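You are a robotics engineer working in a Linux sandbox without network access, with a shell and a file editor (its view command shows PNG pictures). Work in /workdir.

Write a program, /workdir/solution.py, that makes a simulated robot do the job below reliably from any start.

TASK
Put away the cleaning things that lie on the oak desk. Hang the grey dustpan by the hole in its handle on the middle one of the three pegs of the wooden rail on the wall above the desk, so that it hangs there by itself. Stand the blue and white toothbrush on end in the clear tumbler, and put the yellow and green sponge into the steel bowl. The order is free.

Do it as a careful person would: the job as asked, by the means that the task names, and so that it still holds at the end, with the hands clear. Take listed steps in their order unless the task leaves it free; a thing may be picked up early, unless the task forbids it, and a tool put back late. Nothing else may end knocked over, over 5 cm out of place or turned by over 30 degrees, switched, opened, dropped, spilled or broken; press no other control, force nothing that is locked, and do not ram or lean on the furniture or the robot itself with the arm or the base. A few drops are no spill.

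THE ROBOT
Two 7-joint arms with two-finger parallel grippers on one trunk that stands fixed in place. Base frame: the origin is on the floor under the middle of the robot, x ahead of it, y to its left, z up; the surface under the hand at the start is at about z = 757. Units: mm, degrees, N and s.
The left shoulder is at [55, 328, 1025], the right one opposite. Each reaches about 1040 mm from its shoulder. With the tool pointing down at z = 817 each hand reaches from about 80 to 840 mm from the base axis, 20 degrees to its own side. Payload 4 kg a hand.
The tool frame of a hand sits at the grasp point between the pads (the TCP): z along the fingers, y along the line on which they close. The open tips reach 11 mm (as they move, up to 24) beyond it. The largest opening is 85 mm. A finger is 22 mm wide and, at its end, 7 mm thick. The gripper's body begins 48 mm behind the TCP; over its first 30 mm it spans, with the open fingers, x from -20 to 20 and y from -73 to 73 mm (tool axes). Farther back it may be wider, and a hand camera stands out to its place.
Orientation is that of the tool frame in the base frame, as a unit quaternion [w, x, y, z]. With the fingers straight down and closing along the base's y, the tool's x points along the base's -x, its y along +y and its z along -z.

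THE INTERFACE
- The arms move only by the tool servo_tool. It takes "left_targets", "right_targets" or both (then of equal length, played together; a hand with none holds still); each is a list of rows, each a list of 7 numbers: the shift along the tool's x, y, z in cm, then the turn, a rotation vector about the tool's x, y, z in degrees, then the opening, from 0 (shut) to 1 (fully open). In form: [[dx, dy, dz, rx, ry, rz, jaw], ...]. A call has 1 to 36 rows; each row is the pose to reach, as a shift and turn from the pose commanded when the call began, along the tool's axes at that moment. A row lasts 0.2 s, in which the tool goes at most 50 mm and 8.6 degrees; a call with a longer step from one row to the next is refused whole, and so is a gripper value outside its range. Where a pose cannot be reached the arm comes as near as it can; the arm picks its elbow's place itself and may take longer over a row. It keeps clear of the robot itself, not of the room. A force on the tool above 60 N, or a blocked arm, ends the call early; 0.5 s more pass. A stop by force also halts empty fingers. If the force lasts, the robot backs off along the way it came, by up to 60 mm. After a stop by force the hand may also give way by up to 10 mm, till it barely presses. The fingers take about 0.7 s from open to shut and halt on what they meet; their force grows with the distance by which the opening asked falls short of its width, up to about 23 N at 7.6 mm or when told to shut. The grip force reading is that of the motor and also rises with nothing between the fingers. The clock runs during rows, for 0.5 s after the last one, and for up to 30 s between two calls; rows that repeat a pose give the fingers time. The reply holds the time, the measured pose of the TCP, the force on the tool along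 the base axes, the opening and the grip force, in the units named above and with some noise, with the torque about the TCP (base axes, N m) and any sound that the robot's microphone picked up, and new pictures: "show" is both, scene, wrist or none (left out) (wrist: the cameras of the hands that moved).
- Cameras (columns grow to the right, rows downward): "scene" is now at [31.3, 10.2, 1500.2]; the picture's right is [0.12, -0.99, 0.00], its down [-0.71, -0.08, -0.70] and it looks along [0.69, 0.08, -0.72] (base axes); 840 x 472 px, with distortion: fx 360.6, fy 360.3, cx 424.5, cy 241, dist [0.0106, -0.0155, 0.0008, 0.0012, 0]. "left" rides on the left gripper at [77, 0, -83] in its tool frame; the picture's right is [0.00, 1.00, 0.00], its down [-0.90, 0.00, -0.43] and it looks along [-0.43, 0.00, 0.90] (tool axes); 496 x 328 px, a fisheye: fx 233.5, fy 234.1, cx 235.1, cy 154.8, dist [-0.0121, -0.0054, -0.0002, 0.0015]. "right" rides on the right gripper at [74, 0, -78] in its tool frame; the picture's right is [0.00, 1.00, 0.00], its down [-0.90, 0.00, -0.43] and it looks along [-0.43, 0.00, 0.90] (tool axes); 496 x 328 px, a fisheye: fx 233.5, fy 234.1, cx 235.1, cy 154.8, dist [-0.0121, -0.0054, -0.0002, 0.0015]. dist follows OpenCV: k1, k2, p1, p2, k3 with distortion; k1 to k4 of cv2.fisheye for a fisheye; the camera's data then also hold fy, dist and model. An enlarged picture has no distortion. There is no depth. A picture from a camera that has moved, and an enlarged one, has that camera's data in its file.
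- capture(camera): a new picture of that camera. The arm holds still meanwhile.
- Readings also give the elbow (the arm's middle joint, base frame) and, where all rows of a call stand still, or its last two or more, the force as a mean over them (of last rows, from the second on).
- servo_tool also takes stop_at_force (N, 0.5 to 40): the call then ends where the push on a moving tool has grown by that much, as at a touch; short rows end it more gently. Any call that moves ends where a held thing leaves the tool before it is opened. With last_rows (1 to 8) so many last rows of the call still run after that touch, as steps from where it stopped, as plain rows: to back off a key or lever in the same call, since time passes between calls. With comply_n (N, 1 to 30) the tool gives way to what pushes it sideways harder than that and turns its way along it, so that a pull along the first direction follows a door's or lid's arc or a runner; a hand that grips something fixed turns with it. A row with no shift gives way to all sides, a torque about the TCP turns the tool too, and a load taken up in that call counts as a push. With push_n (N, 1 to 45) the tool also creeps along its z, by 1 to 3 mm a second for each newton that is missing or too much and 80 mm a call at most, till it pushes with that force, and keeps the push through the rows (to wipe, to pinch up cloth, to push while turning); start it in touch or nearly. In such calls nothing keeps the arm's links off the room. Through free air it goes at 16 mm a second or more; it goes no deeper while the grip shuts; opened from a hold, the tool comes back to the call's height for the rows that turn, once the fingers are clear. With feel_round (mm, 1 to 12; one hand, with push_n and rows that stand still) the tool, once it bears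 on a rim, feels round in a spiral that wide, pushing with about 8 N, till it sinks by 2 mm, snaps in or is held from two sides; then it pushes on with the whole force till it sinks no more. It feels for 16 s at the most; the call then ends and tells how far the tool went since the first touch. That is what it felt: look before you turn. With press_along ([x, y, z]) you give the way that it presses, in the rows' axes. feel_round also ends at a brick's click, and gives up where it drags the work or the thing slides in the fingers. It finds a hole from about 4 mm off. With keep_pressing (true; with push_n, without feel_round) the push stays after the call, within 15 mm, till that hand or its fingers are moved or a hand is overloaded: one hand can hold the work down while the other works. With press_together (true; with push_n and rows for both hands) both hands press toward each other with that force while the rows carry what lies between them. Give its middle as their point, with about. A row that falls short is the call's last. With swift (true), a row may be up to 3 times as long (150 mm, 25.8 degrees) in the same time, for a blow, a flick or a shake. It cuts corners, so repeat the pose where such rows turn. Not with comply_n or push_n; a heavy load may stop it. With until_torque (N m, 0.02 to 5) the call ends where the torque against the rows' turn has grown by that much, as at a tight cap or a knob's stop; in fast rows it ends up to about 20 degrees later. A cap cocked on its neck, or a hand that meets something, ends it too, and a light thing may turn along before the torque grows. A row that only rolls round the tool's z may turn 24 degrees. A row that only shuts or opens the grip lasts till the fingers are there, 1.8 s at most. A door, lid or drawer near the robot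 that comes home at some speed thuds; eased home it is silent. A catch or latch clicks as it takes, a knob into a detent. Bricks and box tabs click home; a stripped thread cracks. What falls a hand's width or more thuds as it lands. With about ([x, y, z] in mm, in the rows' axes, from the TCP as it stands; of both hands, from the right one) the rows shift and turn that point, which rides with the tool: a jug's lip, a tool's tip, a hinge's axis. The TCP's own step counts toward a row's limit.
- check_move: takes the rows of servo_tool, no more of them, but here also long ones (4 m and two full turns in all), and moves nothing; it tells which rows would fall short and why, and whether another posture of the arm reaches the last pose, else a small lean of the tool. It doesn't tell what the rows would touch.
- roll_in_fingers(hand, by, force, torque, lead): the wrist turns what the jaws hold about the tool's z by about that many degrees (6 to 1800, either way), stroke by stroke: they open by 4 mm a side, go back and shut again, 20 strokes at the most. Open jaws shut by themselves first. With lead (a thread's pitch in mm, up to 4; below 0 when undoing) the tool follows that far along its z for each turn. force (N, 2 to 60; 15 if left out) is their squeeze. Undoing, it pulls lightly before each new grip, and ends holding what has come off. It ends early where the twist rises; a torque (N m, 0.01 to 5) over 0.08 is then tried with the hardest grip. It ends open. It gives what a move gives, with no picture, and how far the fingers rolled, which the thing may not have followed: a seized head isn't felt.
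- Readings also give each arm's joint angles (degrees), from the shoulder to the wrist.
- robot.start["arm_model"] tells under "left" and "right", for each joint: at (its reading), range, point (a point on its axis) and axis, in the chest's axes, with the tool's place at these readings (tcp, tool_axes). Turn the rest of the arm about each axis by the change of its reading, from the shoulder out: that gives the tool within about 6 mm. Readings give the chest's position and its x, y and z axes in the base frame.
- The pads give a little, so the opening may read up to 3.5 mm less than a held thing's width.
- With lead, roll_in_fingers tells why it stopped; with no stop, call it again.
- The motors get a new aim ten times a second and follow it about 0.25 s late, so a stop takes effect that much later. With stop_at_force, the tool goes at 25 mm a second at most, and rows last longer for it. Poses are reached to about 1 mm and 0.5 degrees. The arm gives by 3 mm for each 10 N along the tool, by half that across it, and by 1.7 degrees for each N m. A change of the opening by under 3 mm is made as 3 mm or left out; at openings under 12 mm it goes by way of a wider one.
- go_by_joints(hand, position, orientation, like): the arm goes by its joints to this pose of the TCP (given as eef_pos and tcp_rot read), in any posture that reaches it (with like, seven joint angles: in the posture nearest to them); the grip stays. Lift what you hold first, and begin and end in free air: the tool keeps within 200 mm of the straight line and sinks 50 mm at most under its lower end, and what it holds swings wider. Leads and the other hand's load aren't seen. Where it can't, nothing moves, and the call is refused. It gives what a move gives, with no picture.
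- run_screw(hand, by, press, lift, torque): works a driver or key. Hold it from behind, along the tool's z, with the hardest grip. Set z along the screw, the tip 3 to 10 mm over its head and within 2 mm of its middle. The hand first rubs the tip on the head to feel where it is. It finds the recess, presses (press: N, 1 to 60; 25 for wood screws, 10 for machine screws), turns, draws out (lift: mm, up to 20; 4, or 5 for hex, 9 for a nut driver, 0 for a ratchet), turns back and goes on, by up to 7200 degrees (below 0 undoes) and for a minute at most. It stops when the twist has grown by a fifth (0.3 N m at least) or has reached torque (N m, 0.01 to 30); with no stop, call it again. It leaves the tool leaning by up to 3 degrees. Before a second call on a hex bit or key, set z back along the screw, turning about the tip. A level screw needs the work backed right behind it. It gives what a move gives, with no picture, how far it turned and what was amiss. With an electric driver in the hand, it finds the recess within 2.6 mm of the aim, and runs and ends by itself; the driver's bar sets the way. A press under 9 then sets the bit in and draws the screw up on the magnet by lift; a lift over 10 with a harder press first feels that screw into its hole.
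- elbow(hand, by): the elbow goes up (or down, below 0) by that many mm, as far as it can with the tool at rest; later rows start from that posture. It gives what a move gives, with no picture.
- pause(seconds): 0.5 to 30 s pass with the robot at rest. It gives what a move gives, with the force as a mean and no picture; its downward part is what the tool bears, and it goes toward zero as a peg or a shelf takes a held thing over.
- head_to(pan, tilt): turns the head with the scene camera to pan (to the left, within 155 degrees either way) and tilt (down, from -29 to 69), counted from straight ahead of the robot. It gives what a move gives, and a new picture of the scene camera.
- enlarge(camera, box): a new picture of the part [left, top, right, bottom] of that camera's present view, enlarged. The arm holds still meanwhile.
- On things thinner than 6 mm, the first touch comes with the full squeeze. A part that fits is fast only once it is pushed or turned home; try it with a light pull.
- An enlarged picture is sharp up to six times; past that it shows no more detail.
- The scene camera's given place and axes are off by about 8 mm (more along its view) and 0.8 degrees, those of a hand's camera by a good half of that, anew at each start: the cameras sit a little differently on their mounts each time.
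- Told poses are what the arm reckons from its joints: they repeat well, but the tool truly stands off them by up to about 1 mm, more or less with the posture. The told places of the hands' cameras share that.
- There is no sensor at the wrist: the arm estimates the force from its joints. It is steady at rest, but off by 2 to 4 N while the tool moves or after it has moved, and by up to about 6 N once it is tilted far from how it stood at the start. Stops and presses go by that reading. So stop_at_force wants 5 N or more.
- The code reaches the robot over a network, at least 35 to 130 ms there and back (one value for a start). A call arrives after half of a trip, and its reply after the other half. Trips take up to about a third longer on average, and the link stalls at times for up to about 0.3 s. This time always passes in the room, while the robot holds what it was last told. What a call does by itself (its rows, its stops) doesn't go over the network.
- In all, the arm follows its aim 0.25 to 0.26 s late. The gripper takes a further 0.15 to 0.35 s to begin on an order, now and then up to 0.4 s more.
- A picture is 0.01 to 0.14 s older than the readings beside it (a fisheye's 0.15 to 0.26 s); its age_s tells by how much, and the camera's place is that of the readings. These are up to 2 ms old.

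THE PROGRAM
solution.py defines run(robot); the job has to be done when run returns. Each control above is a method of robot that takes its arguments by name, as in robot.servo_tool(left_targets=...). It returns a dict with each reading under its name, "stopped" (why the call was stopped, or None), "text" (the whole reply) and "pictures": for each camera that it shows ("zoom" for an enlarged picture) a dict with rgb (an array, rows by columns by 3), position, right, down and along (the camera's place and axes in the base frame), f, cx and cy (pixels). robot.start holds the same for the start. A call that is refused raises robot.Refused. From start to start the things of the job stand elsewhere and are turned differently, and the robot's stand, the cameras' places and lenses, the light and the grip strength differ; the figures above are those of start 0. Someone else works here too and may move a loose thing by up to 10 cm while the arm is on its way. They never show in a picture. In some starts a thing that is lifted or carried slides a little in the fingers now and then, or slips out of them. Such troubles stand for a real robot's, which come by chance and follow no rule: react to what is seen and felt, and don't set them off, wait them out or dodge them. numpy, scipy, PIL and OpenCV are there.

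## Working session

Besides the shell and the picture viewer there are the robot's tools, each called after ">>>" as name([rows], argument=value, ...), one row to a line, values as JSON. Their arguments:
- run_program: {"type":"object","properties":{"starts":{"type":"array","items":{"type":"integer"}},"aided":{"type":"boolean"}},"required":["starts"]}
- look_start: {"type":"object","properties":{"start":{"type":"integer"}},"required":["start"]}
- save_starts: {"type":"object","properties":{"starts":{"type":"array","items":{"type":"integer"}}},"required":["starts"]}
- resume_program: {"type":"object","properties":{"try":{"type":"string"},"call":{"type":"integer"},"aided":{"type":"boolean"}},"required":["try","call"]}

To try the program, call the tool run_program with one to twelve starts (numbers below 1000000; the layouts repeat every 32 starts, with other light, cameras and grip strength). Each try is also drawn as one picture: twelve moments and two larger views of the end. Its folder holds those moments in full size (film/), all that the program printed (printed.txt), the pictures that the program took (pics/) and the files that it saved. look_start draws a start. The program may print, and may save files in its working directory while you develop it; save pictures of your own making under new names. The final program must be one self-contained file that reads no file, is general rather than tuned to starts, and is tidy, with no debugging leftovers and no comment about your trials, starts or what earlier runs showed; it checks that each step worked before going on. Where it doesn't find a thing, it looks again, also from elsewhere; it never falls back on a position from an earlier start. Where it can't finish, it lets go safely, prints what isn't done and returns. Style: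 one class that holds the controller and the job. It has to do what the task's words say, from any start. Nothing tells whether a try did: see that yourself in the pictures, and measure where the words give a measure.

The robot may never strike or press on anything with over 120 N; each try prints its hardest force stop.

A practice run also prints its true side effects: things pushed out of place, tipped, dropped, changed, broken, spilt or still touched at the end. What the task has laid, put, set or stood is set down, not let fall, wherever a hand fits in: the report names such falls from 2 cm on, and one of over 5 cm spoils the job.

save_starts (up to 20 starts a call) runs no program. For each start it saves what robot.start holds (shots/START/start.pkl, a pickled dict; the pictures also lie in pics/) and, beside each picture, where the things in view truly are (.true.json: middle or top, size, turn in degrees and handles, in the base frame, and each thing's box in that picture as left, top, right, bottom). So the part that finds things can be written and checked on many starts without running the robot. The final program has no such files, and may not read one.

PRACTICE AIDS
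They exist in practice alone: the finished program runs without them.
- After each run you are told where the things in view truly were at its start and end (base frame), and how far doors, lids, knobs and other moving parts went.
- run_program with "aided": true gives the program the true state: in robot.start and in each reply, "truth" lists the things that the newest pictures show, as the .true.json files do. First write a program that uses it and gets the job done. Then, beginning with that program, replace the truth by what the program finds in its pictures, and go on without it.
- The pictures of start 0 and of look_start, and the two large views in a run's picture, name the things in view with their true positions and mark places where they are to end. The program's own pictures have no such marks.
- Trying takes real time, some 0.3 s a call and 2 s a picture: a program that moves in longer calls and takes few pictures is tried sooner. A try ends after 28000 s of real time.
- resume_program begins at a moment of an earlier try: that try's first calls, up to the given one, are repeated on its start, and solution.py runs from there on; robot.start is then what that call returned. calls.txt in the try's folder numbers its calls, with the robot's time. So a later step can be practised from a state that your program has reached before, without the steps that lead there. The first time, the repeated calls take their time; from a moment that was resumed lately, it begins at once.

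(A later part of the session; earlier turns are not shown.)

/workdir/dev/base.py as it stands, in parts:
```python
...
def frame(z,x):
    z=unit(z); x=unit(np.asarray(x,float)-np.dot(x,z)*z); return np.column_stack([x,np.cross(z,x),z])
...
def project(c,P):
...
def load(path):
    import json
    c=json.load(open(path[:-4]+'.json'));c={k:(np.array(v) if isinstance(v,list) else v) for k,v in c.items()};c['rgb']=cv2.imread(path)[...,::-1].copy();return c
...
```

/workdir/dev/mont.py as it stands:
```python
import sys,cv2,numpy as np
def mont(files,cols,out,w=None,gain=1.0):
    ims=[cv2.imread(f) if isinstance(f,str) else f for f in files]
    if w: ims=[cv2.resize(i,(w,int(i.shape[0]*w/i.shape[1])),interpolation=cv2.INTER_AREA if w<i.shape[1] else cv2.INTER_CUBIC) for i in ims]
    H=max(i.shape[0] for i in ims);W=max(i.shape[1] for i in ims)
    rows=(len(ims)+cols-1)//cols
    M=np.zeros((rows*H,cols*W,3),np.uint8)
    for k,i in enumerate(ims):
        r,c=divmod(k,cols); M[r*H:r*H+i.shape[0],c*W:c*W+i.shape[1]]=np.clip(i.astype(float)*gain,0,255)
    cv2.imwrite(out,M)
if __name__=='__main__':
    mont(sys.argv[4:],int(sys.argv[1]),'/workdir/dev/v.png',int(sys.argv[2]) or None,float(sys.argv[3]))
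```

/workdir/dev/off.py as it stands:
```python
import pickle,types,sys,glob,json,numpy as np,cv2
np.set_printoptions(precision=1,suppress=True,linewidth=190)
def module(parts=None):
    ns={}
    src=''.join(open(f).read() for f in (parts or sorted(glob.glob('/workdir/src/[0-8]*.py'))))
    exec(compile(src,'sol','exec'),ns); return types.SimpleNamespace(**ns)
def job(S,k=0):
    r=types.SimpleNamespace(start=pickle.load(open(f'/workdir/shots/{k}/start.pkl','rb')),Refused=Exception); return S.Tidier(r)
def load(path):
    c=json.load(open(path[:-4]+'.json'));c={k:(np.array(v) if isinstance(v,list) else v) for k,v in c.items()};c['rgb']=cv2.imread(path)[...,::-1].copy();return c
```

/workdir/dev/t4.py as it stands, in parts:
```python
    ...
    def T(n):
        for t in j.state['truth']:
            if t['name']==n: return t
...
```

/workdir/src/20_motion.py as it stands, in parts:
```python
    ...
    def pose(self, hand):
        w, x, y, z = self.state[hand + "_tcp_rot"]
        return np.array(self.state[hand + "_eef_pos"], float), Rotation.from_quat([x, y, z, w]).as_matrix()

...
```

View /workdir/dev/v.png

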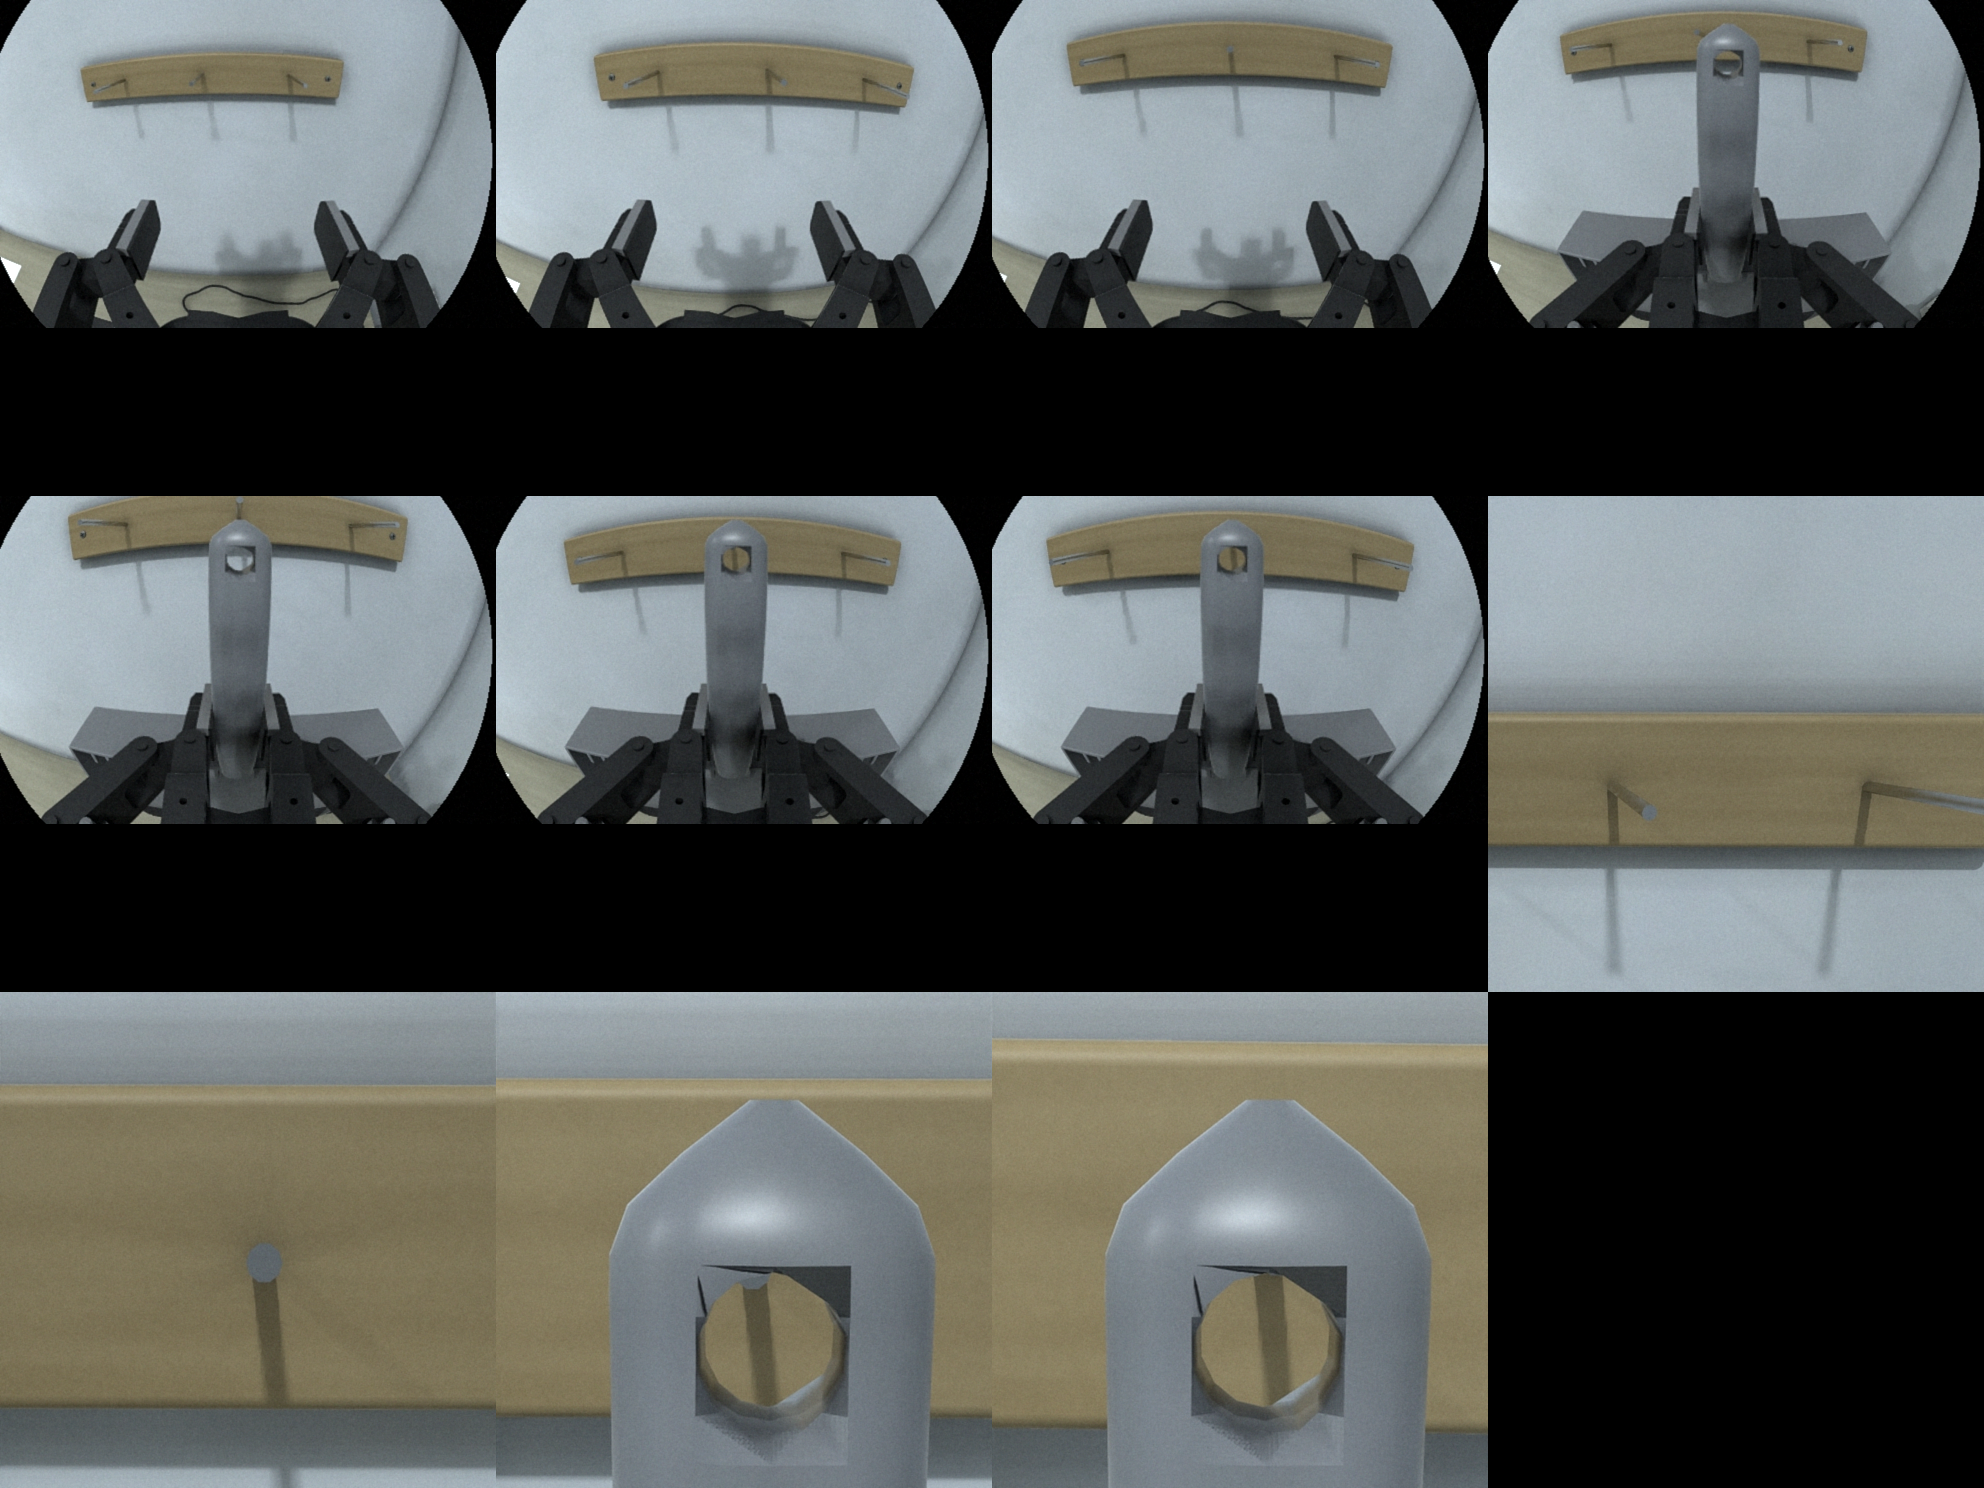

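```bash
cd /workdir/dev; cat > c1.py <<'EOF'
from base import *
import json,glob
def feat(rgb):
    l=np.log(cv2.GaussianBlur(rgb.astype(np.float32),(0,0),0.8)+4); return np.dstack([l.mean(2),l[...,0]-l[...,1],l[...,2]-l[...,1]])
def samp(c,F,P):
    uv=project(c,np.array(P,float).reshape(-1,3)).round().astype(int); H,W=F.shape[:2]; ok=(uv[:,0]>=0)&(uv[:,0]<W)&(uv[:,1]>=0)&(uv[:,1]<H); uv=uv[ok]; return F[uv[:,1],uv[:,0]]
G=np.array([(x,y,757) for x in range(280,900,10) for y in range(-350,450,10)])
np.set_printoptions(precision=2)
for cam in ('scene','left','right'):
    out={}
    for k in range(32):
        c=load(f'../shots/{k}/pics/000_{cam}.png'); F=feat(c['rgb']); T=json.load(open(f'../shots/{k}/pics/000_{cam}.true.json')); T=T if isinstance(T,list) else T['things']
        s=samp(c,F,G); s=s[s[:,0]>np.log(30)]; d=np.median(s,0); out.setdefault('desk',[]).append(d)
        for t in T:
            if 'centre' not in t: continue
            p=np.array(t['centre'],float)
            if t['name']=='dustpan': P=[p+[x,y,-28] for x in (30,60,90,120) for y in (-60,-30,0,30,60)]
            elif t['name']=='sponge': P=[p+[x,y,16] for x in (-8,0,8) for y in (-8,0,8)]
            elif t['name'] in('hair dryer','nail brush','paper towel','comb','soap dispenser','steel mixing bowl'): P=[p+[x,y,0] for x in (-8,0,8) for y in (-8,0,8)]
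            elif t['name']=='toothbrush':
                s=samp(c,F,[np.array(t['handles'][0])+[x,y,0] for x in range(-16,17,2) for y in range(-16,17,2)])
                if len(s): out.setdefault('blue',[]).append(s[np.argmax(s[:,2])]-d)
                continue
            else: continue
            s=samp(c,F,P)
            if len(s): out.setdefault(t['name'],[]).append(np.median(s,0)-d)
    print(cam)
    for n,v in out.items(): v=np.array(v); print('  %-18s'%n,len(v),np.percentile(v,5,0),np.median(v,0),np.percentile(v,95,0))
for d in ('011_start7','009_start6'):
  for f in sorted(glob.glob(f'../runs/{d}/pics/*_right.png')+glob.glob(f'../runs/{d}/pics/*_scene.png'),key=lambda f:f[-9:]+f):
    c=load(f); s=samp(c,feat(c['rgb']),G); s=s[s[:,0]>np.log(30)]; print(f[-13:],len(s),np.median(s,0),end=' | ')
  print()
EOF
python3 c1.py
```

```text
scene
  desk               32 [ 4.22 -0.   -0.21] [ 4.43  0.03 -0.15] [ 4.55  0.09 -0.11]
  dustpan            32 [ 0.03 -0.04  0.15] [ 0.07 -0.04  0.16] [ 0.1  -0.03  0.16]
  blue               32 [-0.55 -0.32  0.56] [-0.19 -0.28  0.59] [-0.08 -0.23  0.63]
  sponge             32 [-0.76 -0.62 -0.28] [-0.64 -0.57 -0.25] [-0.57 -0.54 -0.23]
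  steel mixing bowl  32 [-0.19 -0.04  0.13] [-0.01 -0.04  0.13] [ 0.13 -0.03  0.15]
  soap dispenser     32 [-1.1  -0.85 -0.57] [-0.79 -0.79 -0.53] [-0.46 -0.44 -0.25]
  comb               31 [-0.45  0.1  -0.05] [-0.28  0.14 -0.02] [-0.23  0.19 -0.  ]
  nail brush         11 [-0.01  0.21 -0.23] [ 0.08  0.22 -0.21] [ 0.18  0.22 -0.21]
left
  desk               32 [ 4.15 -0.02 -0.2 ] [ 4.26  0.03 -0.15] [ 4.37  0.07 -0.11]
  dustpan            32 [-0.05 -0.04  0.15] [ 0.05 -0.04  0.16] [ 0.09 -0.03  0.16]
  blue               32 [-0.41 -0.31  0.58] [-0.18 -0.28  0.6 ] [-0.06 -0.25  0.63]
  sponge             32 [-0.73 -0.62 -0.28] [-0.64 -0.58 -0.26] [-0.58 -0.52 -0.22]
  steel mixing bowl  32 [-0.27 -0.04  0.12] [ 0.21 -0.03  0.13] [ 0.91 -0.01  0.15]
  comb               31 [-0.37  0.1  -0.03] [-0.24  0.14 -0.  ] [-0.11  0.17  0.02]
  nail brush         11 [ 0.05  0.21 -0.23] [ 0.09  0.22 -0.22] [ 0.14  0.22 -0.21]
right
  desk               32 [ 4.43 -0.01 -0.19] [ 4.54  0.03 -0.14] [ 4.7   0.09 -0.1 ]
  dustpan            32 [ 0.05 -0.04  0.14] [ 0.07 -0.03  0.14] [ 0.12 -0.03  0.15]
  blue               32 [-1.04 -0.23  0.35] [-0.24 -0.19  0.48] [-0.07 -0.13  0.52]
  sponge             32 [-0.65 -0.5  -0.22] [-0.51 -0.44 -0.18] [-0.34 -0.39 -0.15]
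  steel mixing bowl  32 [-0.17 -0.03  0.1 ] [ 0.16 -0.02  0.11] [ 0.79 -0.01  0.12]
  soap dispenser     25 [-0.92 -0.8  -0.55] [-0.67 -0.61 -0.39] [ 0.42 -0.03  0.11]
  comb               31 [-0.37  0.12 -0.01] [-0.26  0.15  0.01] [-0.1   0.16  0.01]
  nail brush         11 [ 0.05  0.19 -0.23] [ 0.08  0.21 -0.22] [ 0.21  0.22 -0.19]
000_right.png 4764 [ 4.65 -0.02 -0.11] | 008_right.png 609 [ 4.12 -0.04 -0.01] | 010_right.png 247 [ 3.83 -0.04  0.  ] | 013_right.png 267 [ 3.84 -0.03 -0.02] | 022_right.png 2785 [ 4.48 -0.03 -0.11] | 025_right.png 2838 [ 4.56 -0.03 -0.11] | 028_right.png 1876 [ 4.53 -0.03 -0.11] | 031_right.png 1910 [ 4.51 -0.03 -0.1 ] | 035_right.png 1514 [ 4.31 -0.04 -0.06] | 041_right.png 455 [ 4.72 -0.03 -0.1 ] | 044_right.png 273 [ 4.69 -0.03 -0.1 ] | 046_right.png 250 [ 4.68 -0.03 -0.1 ] | 049_right.png 136 [ 4.45 -0.03 -0.09] | 000_scene.png 4926 [ 4.48  0.05 -0.15] | 003_scene.png 2232 [ 4.47  0.05 -0.15] | 004_scene.png 4954 [ 4.45  0.05 -0.15] | 017_scene.png 4907 [ 4.44  0.05 -0.15] | 038_scene.png 4853 [ 4.41  0.05 -0.15] | 042_scene.png 4930 [ 4.48  0.06 -0.16] | 
000_right.png 4804 [ 4.77  0.03 -0.14] | 043_right.png 1839 [ 4.63  0.03 -0.15] | 046_right.png 1864 [ 4.78  0.03 -0.14] | 049_right.png 972 [ 4.54  0.03 -0.15] | 053_right.png 1002 [ 4.61  0.03 -0.15] | 056_right.png 2387 [ 4.7   0.03 -0.15] | 059_right.png 3077 [ 4.52  0.02 -0.13] | 062_right.png 1178 [ 4.49 -0.   -0.03] | 065_right.png 3248 [ 4.65  0.02 -0.12] | 000_scene.png 4946 [ 4.49  0.03 -0.14] | 004_scene.png 4930 [ 4.48  0.04 -0.14] | 022_scene.png 4930 [ 4.5   0.04 -0.14] | 027_scene.png 4728 [ 4.46  0.03 -0.14] | 032_scene.png 4798 [ 4.47  0.03 -0.14] | 039_scene.png 4931 [ 4.5   0.04 -0.14] | 057_scene.png 4684 [ 4.49  0.03 -0.14] | 069_scene.png 4929 [ 4.51  0.04 -0.14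] | 
```

```bash
cd /workdir/dev; cat > o1.py <<'EOF'
from base import *
from mont import mont
def ortho(c,mid,reach,s,h):
    g=np.arange(-reach,reach,s); xx,yy=np.meshgrid(g+mid[0],g+mid[1]); uv=project(c,np.dstack([xx,yy,np.full_like(xx,757+h)]).astype(float)).astype(np.float32)
    im=cv2.remap(c['rgb'][...,::-1].copy(),uv[...,0],uv[...,1],cv2.INTER_LINEAR)
    for k in range(-4,5):
        p=int((reach+50*k)/s); cv2.line(im,(p,0),(p,12),(0,0,255),1); cv2.line(im,(0,p),(12,p),(0,0,255),1)
        for m in range(-4,5): cv2.circle(im,(p,int((reach+50*m)/s)),1,(0,255,255),-1)
    return im
ims=[]
for f,mid in (('../runs/011_start7/pics/025_right.png',(485+150,100)),('../runs/011_start7/pics/004_scene.png',(485+150,100)),('../shots/7/pics/000_left.png',(485+150,100))):
    c=load(f); print(c['position'])
    for h in (0,49,64): ims.append(ortho(c,mid,220,0.75,h))
mont(ims,3,'v.png',None,1.4)
EOF
python3 o1.py
```

```text
[481.5 101.2 946.9]
[  25.4    7.1 1491.1]
[ 297.1  335.8 1209.5]
```

View /workdir/dev/v.png

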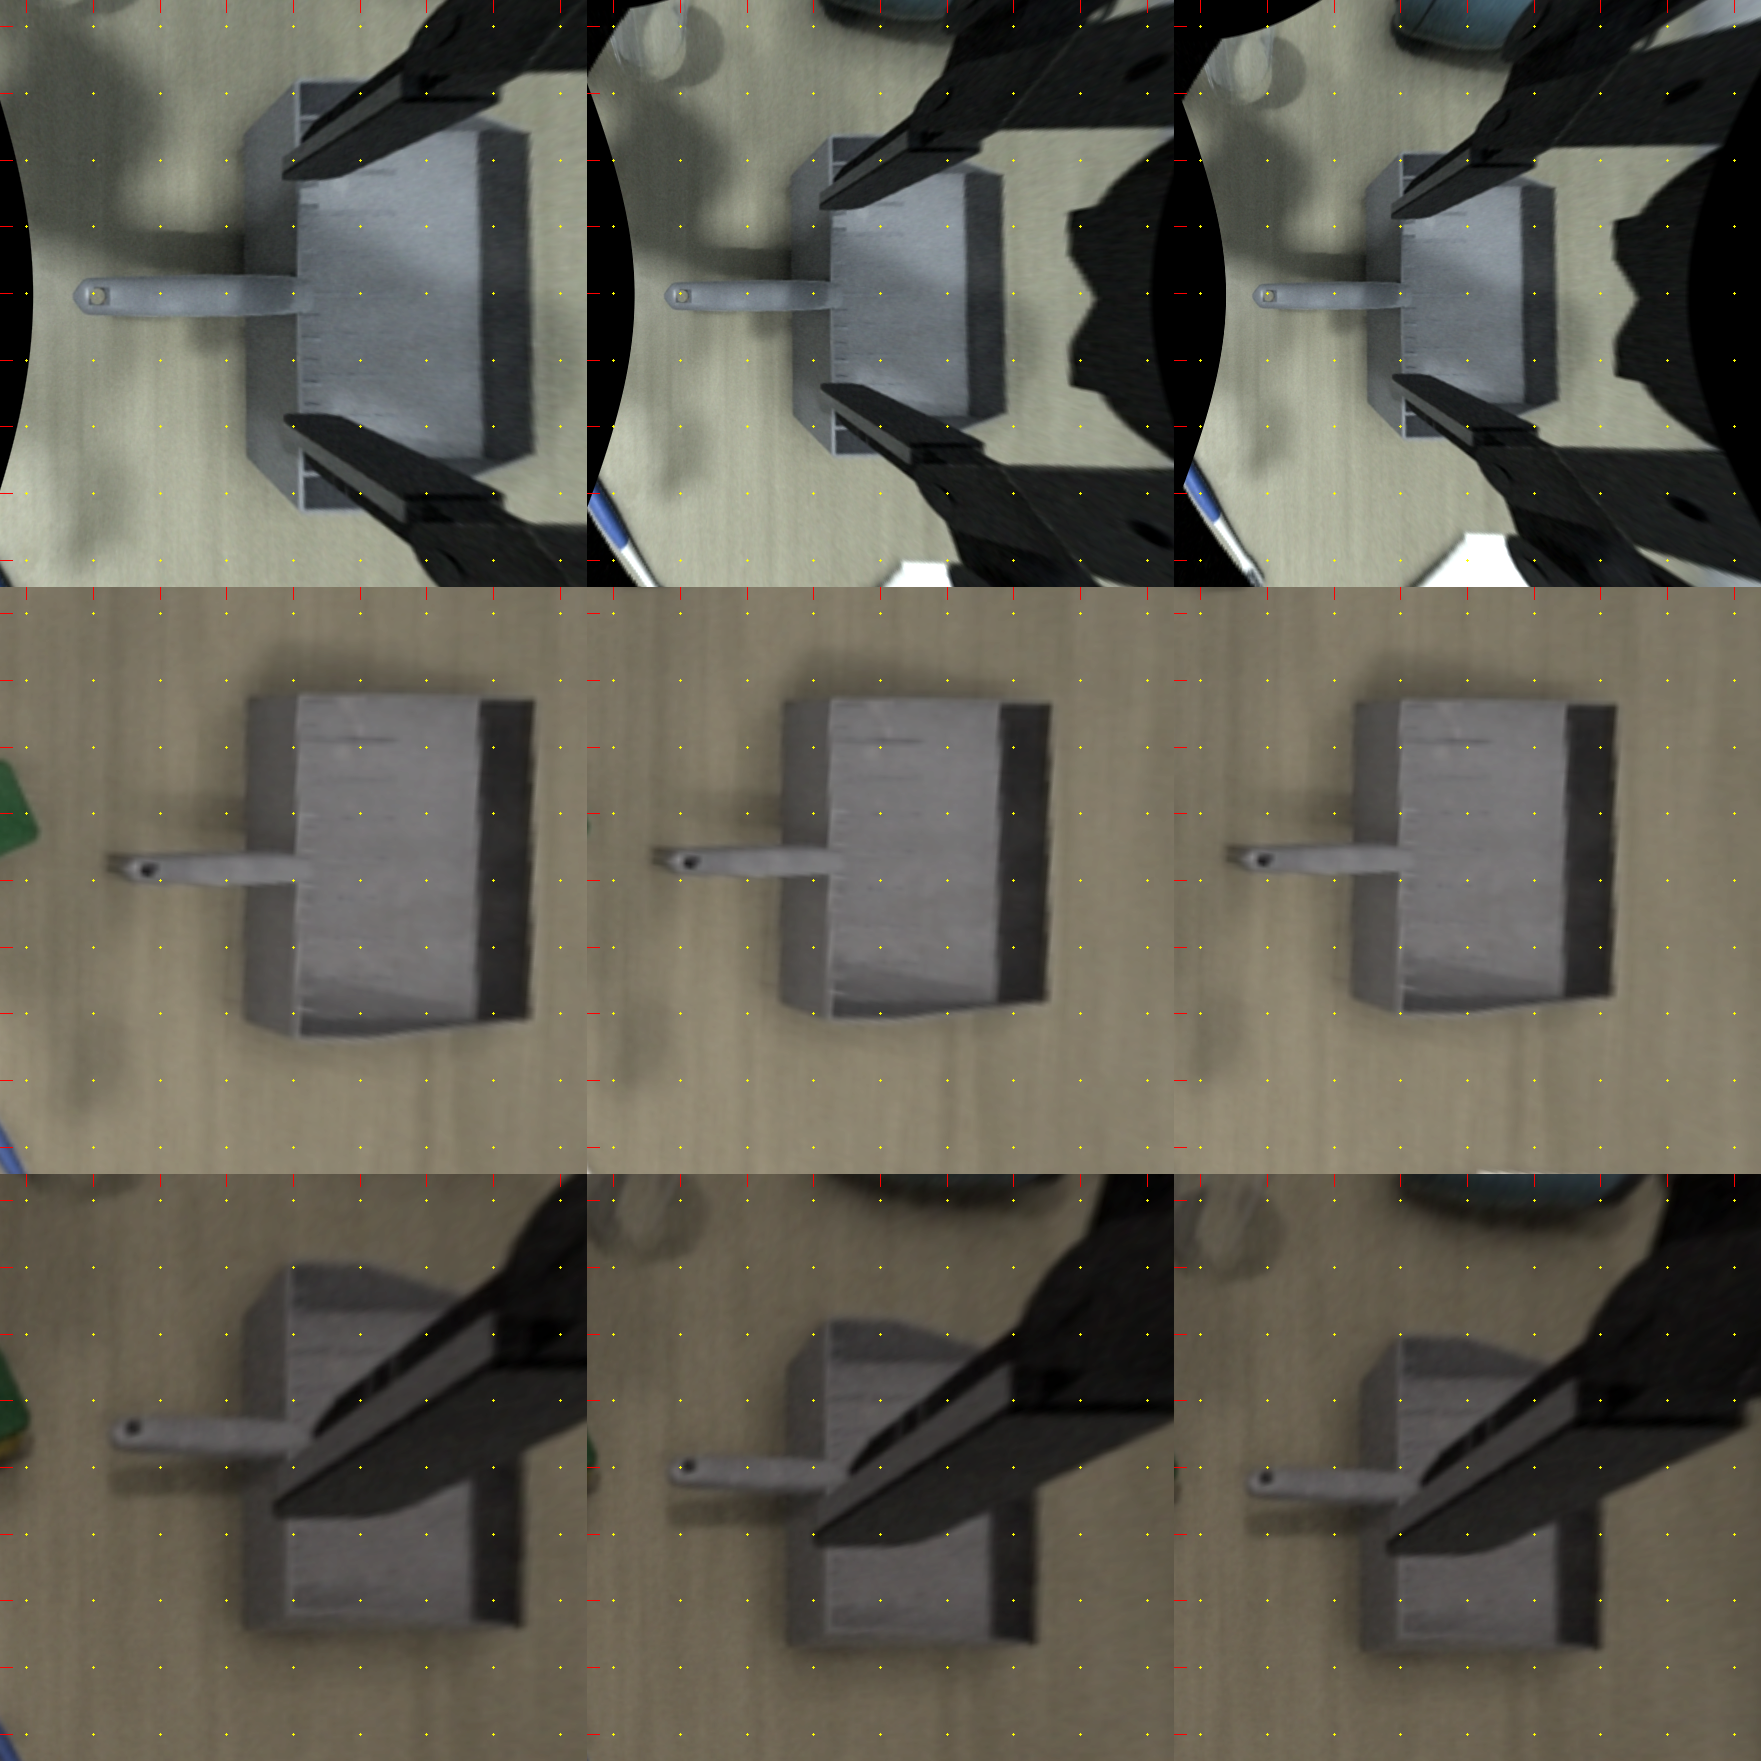

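```bash
cd /workdir; cat > src/10_head.py <<'EOF'
"""Put the sponge into the bowl, stand the toothbrush in the tumbler and hang up the dustpan.

Lengths are mm and angles degrees, in the base frame. A pose is (position, rotation matrix).
"""
from collections import namedtuple
from itertools import product

import cv2
import numpy as np
from scipy import ndimage, optimize
from scipy.spatial.transform import Rotation

X, Y, Z = np.eye(3)
DESK = 757.0
DESK_MIDDLE, DESK_REACH = np.array([590.0, 60.0]), np.array([390.0, 640.0])

# The arms: shoulders, lengths of upper arm, forearm and hand, and the sense of each joint.
SHOULDER = {"left": np.array([60.0, 329.0, 1025.0]), "right": np.array([60.0, -329.0, 1025.0])}
UPPER_ARM, FOREARM, HAND = 420.8, 314.4, 309.5
SENSE = {"left": np.array([-1, 1, 1, 1, 1, 1, 1]), "right": np.array([1, 1, -1, 1, -1, 1, -1])}
REST = {"left": np.array([400.0, 470.0, 1130.0]), "right": np.array([400.0, -310.0, 1130.0])}
FULL_OPENING = 85.0

# The things. The dustpan is measured from its hole, the toothbrush from the end of its handle.
SPONGE_SIZES = (90.0, 60.0, 32.0), (90.0, 32.0, 60.0)  # lying flat, or on its edge
BOWL_RADIUS, BOWL_HEIGHT = 119.0, 100.0
TUMBLER_RADIUS, TUMBLER_HEIGHT, TUMBLER_FLOOR = 38.5, 92.0, 10.0
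BRUSH_BLUE, BRUSH_HEAD, BRUSH_LENGTH = (22.0, 92.0), 158.0, 190.0
PAN_TIP, PAN_BACK, PAN_LIP, PAN_HALF = -14.5, 112.0, 328.0, 122.0
HANDLE_HEIGHT, HANDLE_WIDTH = 49.0, 21.5
RAIL_LENGTH, RAIL_HEIGHT, RAIL_DEPTH = 316.0, 45.0, 16.0
PEG_LENGTH, PEG_WIDTH, PEG_RISE = 68.0, 3.6, 7.0

# A thing on the desk; a picture with its camera; a picture laid out on a level plane.
Thing = namedtuple("Thing", "xy heading size", defaults=(0.0, None))
View = namedtuple("View", "tint eye axes focus centre angles radii")
Chart = namedtuple("Chart", "light red blue corner scale eye level")


def unit(vector):
    return np.asarray(vector, float) / np.linalg.norm(vector)


def turn(axis, degrees):
    return Rotation.from_rotvec(unit(axis) * np.radians(degrees)).as_matrix()


def towards(heading, dip=0.0):
    heading, dip = np.radians([heading, dip])
    return np.array([np.cos(heading) * np.cos(dip), np.sin(heading) * np.cos(dip), -np.sin(dip)])


def heading_of(vector):
    return np.degrees(np.arctan2(vector[1], vector[0]))


def wrap(degrees, period=360.0):
    return (degrees + period / 2) % period - period / 2


def aim(fingers, camera_side):
    """The tool's rotation with its z along `fingers` and its x toward `camera_side`."""
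    z = unit(fingers)
    x = unit(camera_side - np.dot(camera_side, z) * z)
    return np.column_stack([x, np.cross(z, x), z])


def above_desk(xy, height):
    return np.array([xy[0], xy[1], DESK + height])


def raised(pose, by):
    return pose[0] + by * Z, pose[1]


def tip_reach(opening):
    """How far the finger tips stand beyond the TCP at this opening."""
    return 24.0 - 13.0 * (max(opening - 10.0, 0.0) / 75.0) ** 2


def block(xs, ys, zs):
    return np.array(list(product(xs, ys, zs)), float)


def hoop(radius, height):
    return np.array([radius * towards(heading) + height * Z for heading in range(0, 360, 10)])


def rod(start, end, width, height):
    return np.array([(x, *(towards(h)[:2] * width / 2 + (0, height))) for x in (start, end) for h in range(0, 360, 45)])


def placed(points, thing):
    """Points given in a thing's own axes, in the base frame."""
    return points @ turn(Z, thing.heading).T + above_desk(thing.xy, 0)


PAN_BODY = np.vstack([block((PAN_BACK, PAN_BACK + 48), (-PAN_HALF, PAN_HALF), (0, 50)),
                      block((PAN_LIP,), (-PAN_HALF, PAN_HALF), (0, 4))])
PAN_HANDLE = np.vstack([rod(-5, PAN_BACK + 8, HANDLE_WIDTH, HANDLE_HEIGHT), rod(PAN_TIP, 0, 4, HANDLE_HEIGHT)])


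EOF
cat > src/12_pictures.py <<'EOF'
# ---------------------------------------------------------------------- pictures

def make_view(picture, oak=None, shift=0.0):
    """A picture as log brightness, redness and blueness, counted from the desk's if `oak` is given."""
    logs = np.log(cv2.GaussianBlur(np.asarray(picture["rgb"], np.float32), (0, 0), 0.8) + 4)
    tint = np.dstack([logs.mean(axis=2), logs[..., 0] - logs[..., 1], logs[..., 2] - logs[..., 1]])
    if oak is not None:
        tint[..., 1:] -= oak
        desk = np.abs(tint[..., 1:]).max(axis=2) < 0.04
        tint[..., 0] -= np.median(tint[desk, 0] if desk.mean() > 0.02 else tint[..., 0])
    k = picture.get("dist", np.zeros(5))
    if picture.get("model") == "fisheye":
        angles = np.linspace(0, 1.07, 400)
        radii = angles * np.polyval([k[3], k[2], k[1], k[0], 1], angles ** 2)
    else:
        angles = np.linspace(0, 0.98, 400)
        radii = np.tan(angles) * np.polyval([k[4], k[1], k[0], 1], np.tan(angles) ** 2)
    return View(tint, np.array(picture["position"]) + shift, np.array([picture[n] for n in ("right", "down", "along")]),
                np.array([picture["f"], picture.get("fy", picture["f"])]), np.array([picture["cx"], picture["cy"]]),
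                angles, radii)


def project(view, points):
    """The pixels at which the points show; far out of the picture for those beyond the lens's field."""
    local = (points - view.eye) @ view.axes.T
    off = np.linalg.norm(local[..., :2], axis=-1, keepdims=True) + 1e-9
    radius = np.interp(np.arctan2(off, local[..., 2:]), view.angles, view.radii, right=9.0)
    return view.centre + view.focus * local[..., :2] / off * radius


def sight(view, pixel):
    """The direction in which a pixel looks."""
    flat = (pixel - view.centre) / view.focus
    radius = np.linalg.norm(flat) + 1e-9
    angle = np.interp(radius, view.radii, view.angles)
    return np.r_[flat / radius * np.sin(angle), np.cos(angle)] @ view.axes


def sample(view, points):
    """Brightness, redness and blueness at a grid of points; NaN where the picture doesn't show them."""
    pixels = project(view, points).astype(np.float32)
    return np.moveaxis(cv2.remap(view.tint, pixels, None, cv2.INTER_LINEAR, borderValue=(np.nan,) * 3), -1, 0)


def make_chart(view, middle, reach, scale, height):
    corner, level = middle - reach, DESK + height
    xs, ys = np.meshgrid(*(np.arange(low, high, scale) for low, high in zip(corner, middle + reach)))
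    return Chart(*sample(view, np.dstack([xs, ys, np.full_like(xs, level)])), corner, scale, view.eye, level)


def chart_pixels(chart, points):
    """Where points at any height show in a chart."""
    stretch = (chart.eye[2] - chart.level) / np.maximum(chart.eye[2] - points[:, 2:], 10)
    return (chart.eye[:2] + (points[:, :2] - chart.eye[:2]) * stretch - chart.corner) / chart.scale


def outline(chart, solids, thing, line=0.0):
    """The outline of convex solids in a chart: filled, or as a line so many mm wide."""
    mask = np.zeros(chart.light.shape, np.uint8)
    for solid in solids:
        hull = cv2.convexHull(np.round(chart_pixels(chart, placed(solid, thing)) * 16).astype(np.int32))
        if line:
            cv2.polylines(mask, [hull], True, 255, max(1, round(line / chart.scale)), cv2.LINE_AA, 4)
        else:
            cv2.fillConvexPoly(mask, hull, 255, cv2.LINE_AA, 4)
    return mask.astype(np.float32) / 255


def fringe(mask, pixels):
    size = 2 * round(pixels) + 1
    return cv2.dilate(mask, cv2.getStructuringElement(cv2.MORPH_ELLIPSE, (size, size))) - mask


def evidence(*tests, unknown=False):
    """From -1 to 1: how well each cell passes all the tests (passed above 0); 0 where that can't be told."""
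    return np.where(unknown, 0, np.nan_to_num(np.clip(np.minimum.reduce(tests), -1, 1))).astype(np.float32)


def greyness(chart):
    return evidence((chart.blue - 0.07) / 0.04, (chart.red + 0.17) / 0.05, (0.36 - chart.blue) / 0.05,
                    unknown=chart.light < -0.7)


def dark_lines(chart, width):
    """How much darker each cell is than what lies on both sides of it."""
    size = 2 * round(width / chart.scale) + 1
    light = np.nan_to_num(chart.light, nan=-9)
    closed = cv2.morphologyEx(light, cv2.MORPH_CLOSE, cv2.getStructuringElement(cv2.MORPH_ELLIPSE, (size, size)))
    return closed - chart.light


def match(chart, parts, headings, margin, tries=3):
    """Fit a thing to a chart: (quality up to 1, thing). Its parts are (evidence, solids, line width)."""
    rows, columns = chart.light.shape
    middle = chart.corner + chart.scale * np.array([columns // 2, rows // 2])
    best, best_heading = np.full((rows, columns), -np.inf), np.zeros((rows, columns))
    for heading in headings:
        total = 0
        for signs, solids, line in parts:
            mask = outline(chart, solids, Thing(middle, heading), line)
            around = fringe(mask, margin / chart.scale)
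            kernel = mask / mask.sum() - 0.6 * around / around.sum()
            left, top, width, height = cv2.boundingRect(np.uint8(kernel != 0))
            reach = np.abs([[left - columns // 2, top - rows // 2],
                            [left + width - 1 - columns // 2, top + height - 1 - rows // 2]]).max(axis=0)
            kernel = cv2.getRectSubPix(kernel, (2 * reach + 1).tolist(), (columns // 2, rows // 2))
            total = total + cv2.filter2D(signs, -1, kernel, borderType=cv2.BORDER_CONSTANT)
        best_heading[total > best] = heading
        best = np.maximum(best, total)
    peaks = np.argwhere(best == ndimage.maximum_filter(best, round(60 / chart.scale)))
    fits = []
    for row, column in sorted(peaks, key=lambda peak: -best[tuple(peak)])[:tries]:
        first = Thing(chart.corner + chart.scale * np.array([column, row]), best_heading[row, column])
        thing = settle(chart, parts, first, len(headings) > 1)
        fits.append((np.mean([agreement(chart, part, thing, margin) for part in parts]), thing))
    return max(fits, key=lambda fit: fit[0])


def settle(chart, parts, thing, turning):
    """Shift and turn a thing by ever smaller steps till its outline takes in the most evidence."""
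    def score(trial):
        return sum(np.vdot(signs, outline(chart, solids, trial, line)) for signs, solids, line in parts)

    span = np.vstack([solid for _, solids, _ in parts for solid in solids])[:, 0]
    moves = [((1, 0), 0), ((0, 1), 0)] + [((0, 0), 1), ((0, -span.mean() / 100), 1)] * turning
    high = score(thing)
    for step in chart.scale * np.array([4, 2, 1, 0.5]):
        for _ in range(12):
            trials = [Thing(thing.xy + size * turn(Z, thing.heading)[:2, :2] @ shift,
                            thing.heading + np.degrees(size / 100) * spin)
                      for shift, spin in moves for size in (-step, step)]
            scores = [score(trial) for trial in trials]
            if max(scores) <= high:
                break
            high, thing = max(scores), trials[np.argmax(scores)]
    return thing._replace(heading=wrap(thing.heading))


def agreement(chart, part, thing, margin):
    """The share of a part's outline that looks right, less the share of its surroundings that looks the same."""
    signs, solids, line = part
    mask = outline(chart, solids, thing, line)
    near = mask + fringe(mask, 1)
    around = fringe(near, margin / chart.scale)
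    known, right = signs != 0, signs > 0
    return (mask[right].sum() / max(mask[known].sum(), 0.5 * mask.sum(), 1)
            - around[right].sum() / max(around[known].sum(), 1))


def find_sponge(view, middle, reach, scale):
    chart = make_chart(view, middle, reach, scale, 30)
    signs = evidence((-chart.red - chart.blue - 0.3) / 0.1, (0.05 - chart.blue) / 0.05, unknown=chart.light < -1.6)
    fits = []
    for size, bias in zip(SPONGE_SIZES, (0, -0.04)):
        solids = [block(*[(-side / 2, side / 2) for side in size[:2]], (0, size[2]))]
        quality, thing = match(chart, [(signs, solids, 0)], range(0, 180, 15), 10)
        inside = outline(chart, solids, thing) > 0.5
        yellow = np.mean((chart.blue[inside] < -0.35) & (chart.red[inside] > -0.15))
        white = np.mean(greyness(chart)[fringe(np.float32(inside), 25 / scale) + inside > 0] > 0)
        fits.append((quality + bias + min(yellow, 0.05) - 0.3 * white, thing._replace(size=size)))
    return max(fits, key=lambda fit: fit[0])


def find_toothbrush(view, middle, reach, scale):
    chart = make_chart(view, middle, reach, scale, 7)
    blue = evidence((chart.blue + 0.5 * chart.red - 0.24) / 0.05, unknown=chart.light < -1.5)
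    white = evidence((chart.blue - 0.05) / 0.04, (0.3 - chart.blue) / 0.05, (chart.light + 0.3) / 0.1,
                     unknown=chart.light < -1.0)
    whites = [rod(0, BRUSH_BLUE[0], 10, 5), rod(BRUSH_BLUE[1], BRUSH_HEAD, 8, 6), rod(BRUSH_HEAD, BRUSH_LENGTH, 13, 9)]
    return match(chart, [(blue, [rod(*BRUSH_BLUE, 11, 5)], 0), (white, whites, 0)], range(0, 360, 6), 8)


def find_dustpan(view, middle, reach, scale):
    chart = make_chart(view, middle, reach, scale, 45)
    signs = np.where(chart.light > 0.75, -1, greyness(chart))
    return match(chart, [(signs, [PAN_BODY], 0), (signs, [PAN_HANDLE], 0)], range(0, 360, 6), 14)


def find_tumbler(view, middle, reach, scale):
    chart = make_chart(view, middle, reach, scale, TUMBLER_HEIGHT)
    signs = evidence((dark_lines(chart, 4.5) - 0.06) / 0.05, unknown=chart.light < -1.3)
    return match(chart, [(signs, [hoop(TUMBLER_RADIUS, TUMBLER_HEIGHT)], 1.0)], [0], 7, tries=5)


def find_bowl(view, middle, reach, scale):
    chart = make_chart(view, middle, reach, scale, BOWL_HEIGHT)
    slope = np.hypot(*np.gradient(chart.light, scale))
    edges = evidence((cv2.dilate(slope, np.ones((3, 3))) - 0.025) / 0.01)
    rim = [hoop(BOWL_RADIUS, BOWL_HEIGHT)]
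    return match(chart, [(greyness(chart), rim, 0), (edges, rim, 3.0)], [0], 25)


EOF
cat > src/15_init.py <<'EOF'
class Tidier:
    """The controller and the job. A step that goes wrong raises RuntimeError and is begun anew."""

    def __init__(self, robot):
        self.robot = robot
        self.state = dict(robot.start)
        self.limits = np.array(robot.start["arm_model"]["left"]["range"], float)
        self.opening = {hand: FULL_OPENING for hand in SHOULDER}
        self.things = {}
        self.wall = 900.0
        self.done = set()

EOF
cat > dev/v1.py <<'EOF'
from off import *
import time
S=module(); names={'sponge':'sponge','toothbrush':'toothbrush','dustpan':'dustpan','tumbler':'tumbler','bowl':'steel mixing bowl'}
def oak_of(c):
    ch=S.make_chart(S.make_view(c),np.array([590,50.]),np.array([310,400.]),10,0); ok=ch.light>np.log(30); return np.array([np.median(ch.red[ok]),np.median(ch.blue[ok])])
def true(T,n):
    for t in T:
        if t['name']==names[n]:
            c=np.array(t['centre'][:2]); y=t.get('yaw',0)
            if n=='sponge':
                k=np.array(t['corners'])[:,:2]; y=S.heading_of(max((k[1]-k[0],k[2]-k[1]),key=np.linalg.norm))
            return c-S.towards(y)[:2]*{'dustpan':157,'toothbrush':95}.get(n,0),y
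if __name__=='__main__':
  which=sys.argv[1].split(',') if len(sys.argv)>1 else names
  for k in range(32):
    c=load(f'../shots/{k}/pics/000_scene.png'); T=json.load(open(f'../shots/{k}/pics/000_scene.true.json')); T=T if isinstance(T,list) else T['things']
    v=S.make_view(c,oak_of(c)); s='%2d'%k
    for n in which:
        t0=time.time(); q,t=getattr(S,'find_'+n)(v,S.DESK_MIDDLE,S.DESK_REACH,{'tumbler':1.5,'toothbrush':2.5}.get(n,3.)); xy,y=true(T,n)
        dy=S.wrap(t.heading-y,180 if n=='sponge' else 360) if n not in('tumbler','bowl') else 0
        s+=' | %s %.2f %4.0f %4.0f %4.0f%s %.1fs'%(n[:3],q,*(t.xy-xy),dy,'E' if t.size and t.size[2]>40 else '',time.time()-t0)
    print(s,flush=True)
EOF
cd dev; python3 v1.py
```

```text
 0 | spo 0.99    8  -10   -0 0.3s | too 0.82   10   -7    1 1.0s | dus 0.73   14   -9   -1 0.8s | tum 0.85    7  -12    0 0.2s | bow 0.67    0  -11    0 0.1s
 1 | spo 1.00   12    2    0 0.3s | too 0.80   15    8    0 1.0s | dus 0.72   18    4    0 0.8s | tum 0.84   12    1    0 0.2s | bow 0.68    8    0    0 0.1s
 2 | spo 0.96   -2   19    2 0.3s | too 0.82   -3   19    0 0.9s | dus 0.67   -7   16    2 0.8s | tum 0.88   -3   18    0 0.2s | bow 0.67   -3   19    0 0.0s
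 3 | spo 1.00   -3   -0   -2 0.3s | too 0.87   -3    3   -1 1.0s | dus 0.70   -2   -2    0 0.8s | tum 0.83   -1   -2    0 0.1s | bow 0.72   -6   -6    0 0.1s
 4 | spo 0.97    0    1   -1 0.3s | too 0.73    5    4   -1 1.0s | dus 0.69   -0    1   -1 0.8s | tum 0.84   -5   -0    0 0.2s | bow 0.67   -8   -0    0 0.1s
 5 | spo 0.95    5   -2   -0 0.3s | too 0.82    6   -7   -1 1.0s | dus 0.70    2   -4    0 0.8s | tum 0.86    3   -2    0 0.1s | bow 0.65    4   -2    0 0.1s
 6 | spo 0.99    2    9   -1 0.3s | too 0.85    8   14   -2 0.9s | dus 0.70    4    8    0 0.8s | tum 0.85   -1    5    0 0.2s | bow 0.68   -5    4    0 0.1s
 7 | spo 0.95   -4  -16   -1 0.3s | too 0.77   -3  -17    0 0.9s | dus 0.69   -9  -16   -1 0.8s | tum 0.86   -4  -15    0 0.2s | bow 0.68   -3  -16    0 0.0s
 8 | spo 0.97    5   10   -2 0.3s | too 0.84    7   10   -2 1.0s | dus 0.72    8   10    0 0.8s | tum 0.85    4    8    0 0.1s | bow 0.72    0    7    0 0.0s
 9 | spo 0.98   11   -4   -0 0.3s | too 0.81   12   -1    1 0.9s | dus 0.71   14   -3    0 0.8s | tum 0.76   13   -4    0 0.2s | bow 0.71    7   -6    0 0.1s
10 | spo 0.97   -9   -5    2 0.3s | too 0.83  -11   -4    0 0.9s | dus 0.69  -10   -3   -1 0.8s | tum 0.80  -10   -4    0 0.2s | bow 0.65  -12   -5    0 0.0s
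11 | spo 1.00    4   -4    1 0.3s | too 0.84    7   -6    1 0.9s | dus 0.68    7   -5   -1 0.8s | tum 0.83    2   -6    0 0.2s | bow 0.72   -2   -8    0 0.1s
12 | spo 0.98   12    2   -0 0.3s | too 0.84   11   10    2 0.9s | dus 0.69   12    6    0 0.8s | tum 0.81   12    2    0 0.2s | bow 0.68    8   -2    0 0.1s
13 | spo 0.96   10   -4    0 0.3s | too 0.75   14   -8   -1 1.2s | dus 0.68    8   -4    0 0.8s | tum 0.85    8   -3    0 0.2s | bow 0.62    7    0    0 0.0s
14 | spo 0.95   -9   -2   -2 0.3s | too 0.82   -7   -5   -2 1.0s | dus 0.68  -18   -4    0 0.8s | tum 0.88  -13   -1    0 0.2s | bow 0.68  -14   -0    0 0.1s
15 | spo 0.96    2    2   -2 0.3s | too 0.75    3    2    0 0.9s | dus 0.67   -5    3    0 0.8s | tum 0.85    1    3    0 0.2s | bow 0.68    1    1    0 0.1s
16 | spo 0.94  -10   14    0 0.3s | too 0.81  -10   17    1 1.0s | dus 0.66  -21   13    1 0.8s | tum 0.86  -14   16    0 0.2s | bow 0.64  -13   16    0 0.0s
17 | spo 0.96   -6    1    1 0.3s | too 0.78   -7    1    1 0.9s | dus 0.66  -14    0    1 0.8s | tum 0.85  -10    3    0 0.2s | bow 0.67   -8    3    0 0.1s
18 | spo 0.96    4    5    2 0.3s | too 0.83    0    1   -0 0.9s | dus 0.67   -1    4    2 0.8s | tum 0.86    4    6    0 0.2s | bow 0.63    8    6    0 0.1s
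19 | spo 0.96   -8   -2   -0 0.3s | too 0.82  -10   -1    1 0.9s | dus 0.67  -16   -4    1 0.8s | tum 0.78  -12   -1    0 0.2s | bow 0.63  -11    2    0 0.1s
20 | spo 0.93    9   -3   -1 0.3s | too 0.78    8   -7   -1 1.0s | dus 0.68    4   -4    0 0.8s | tum 0.82    6   -3    0 0.2s | bow 0.66    6   -4    0 0.1s
21 | spo 0.96   -1   -7   -2 0.3s | too 0.79    6   -5   -2 0.9s | dus 0.68   -6   -9    0 0.8s | tum 0.86   -6   -8    0 0.2s | bow 0.73  -12   -6    0 0.1s
22 | spo 0.96  -11   -5    1 0.3s | too 0.79  -13   -4    0 0.9s | dus 0.69  -16   -4    0 0.8s | tum 0.88  -12   -4    0 0.2s | bow 0.66  -10   -4    0 0.1s
23 | spo 0.96   16   12   -0 0.3s | too 0.82   21   13    0 0.9s | dus 0.71   18   11    1 0.8s | tum 0.84   15   10    0 0.2s | bow 0.68   12   12    0 0.0s
24 | spo 0.98  -17   -1    0 0.3s | too 0.84  -20   -4   -0 0.9s | dus 0.68  -24   -1    0 0.8s | tum 0.87  -19    1    0 0.2s | bow 0.65  -14    1    0 0.1s
25 | spo 0.98    4   -4    2 0.3s | too 0.85    4   -5   -1 1.0s | dus 0.70    0   -4    0 0.8s | tum 0.88    3   -4    0 0.2s | bow 0.64    3   -5    0 0.1s
26 | spo 1.01   -3   -1   -0 0.3s | too 0.82   -3    2    2 1.0s | dus 0.69    1    0    0 0.8s | tum 0.81   -3   -2    0 0.2s | bow 0.66   -2   -3    0 0.1s
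27 | spo 0.97   -1    1    2 0.3s | too 0.78   -1    3    0 1.0s | dus 0.69   -2    0    0 0.8s | tum 0.83   -2    0    0 0.2s | bow 0.68   -2    0    0 0.1s
28 | spo 0.98    4  -13   -2 0.3s | too 0.78   10  -12   -1 1.1s | dus 0.70    4  -15   -1 1.1s | tum 0.87   -1  -15    0 0.2s | bow 0.67   -6  -13    0 0.1s
29 | spo 0.90    0    1    1 0.3s | too 0.83   -0   -1   -1 1.1s | dus 0.70   -3    2    0 0.9s | tum 0.71   -3    1    0 0.2s | bow 0.71   -3    1    0 0.1s
30 | spo 0.91  -14    8    2 0.3s | too 0.80  -10    6    1 1.0s | dus 0.66  -24    5    1 0.9s | tum 0.85  -20   10    0 0.2s | bow 0.60  -14   22    0 0.1s
31 | spo 0.96  -12    3   -1 0.3s | too 0.81  -12    4    2 1.2s | dus 0.66  -23    2    0 0.9s | tum 0.88  -13    4    0 0.2s | bow 0.62  -12    4    0 0.1ssol:290: RuntimeWarning: overflow encountered in divide
```

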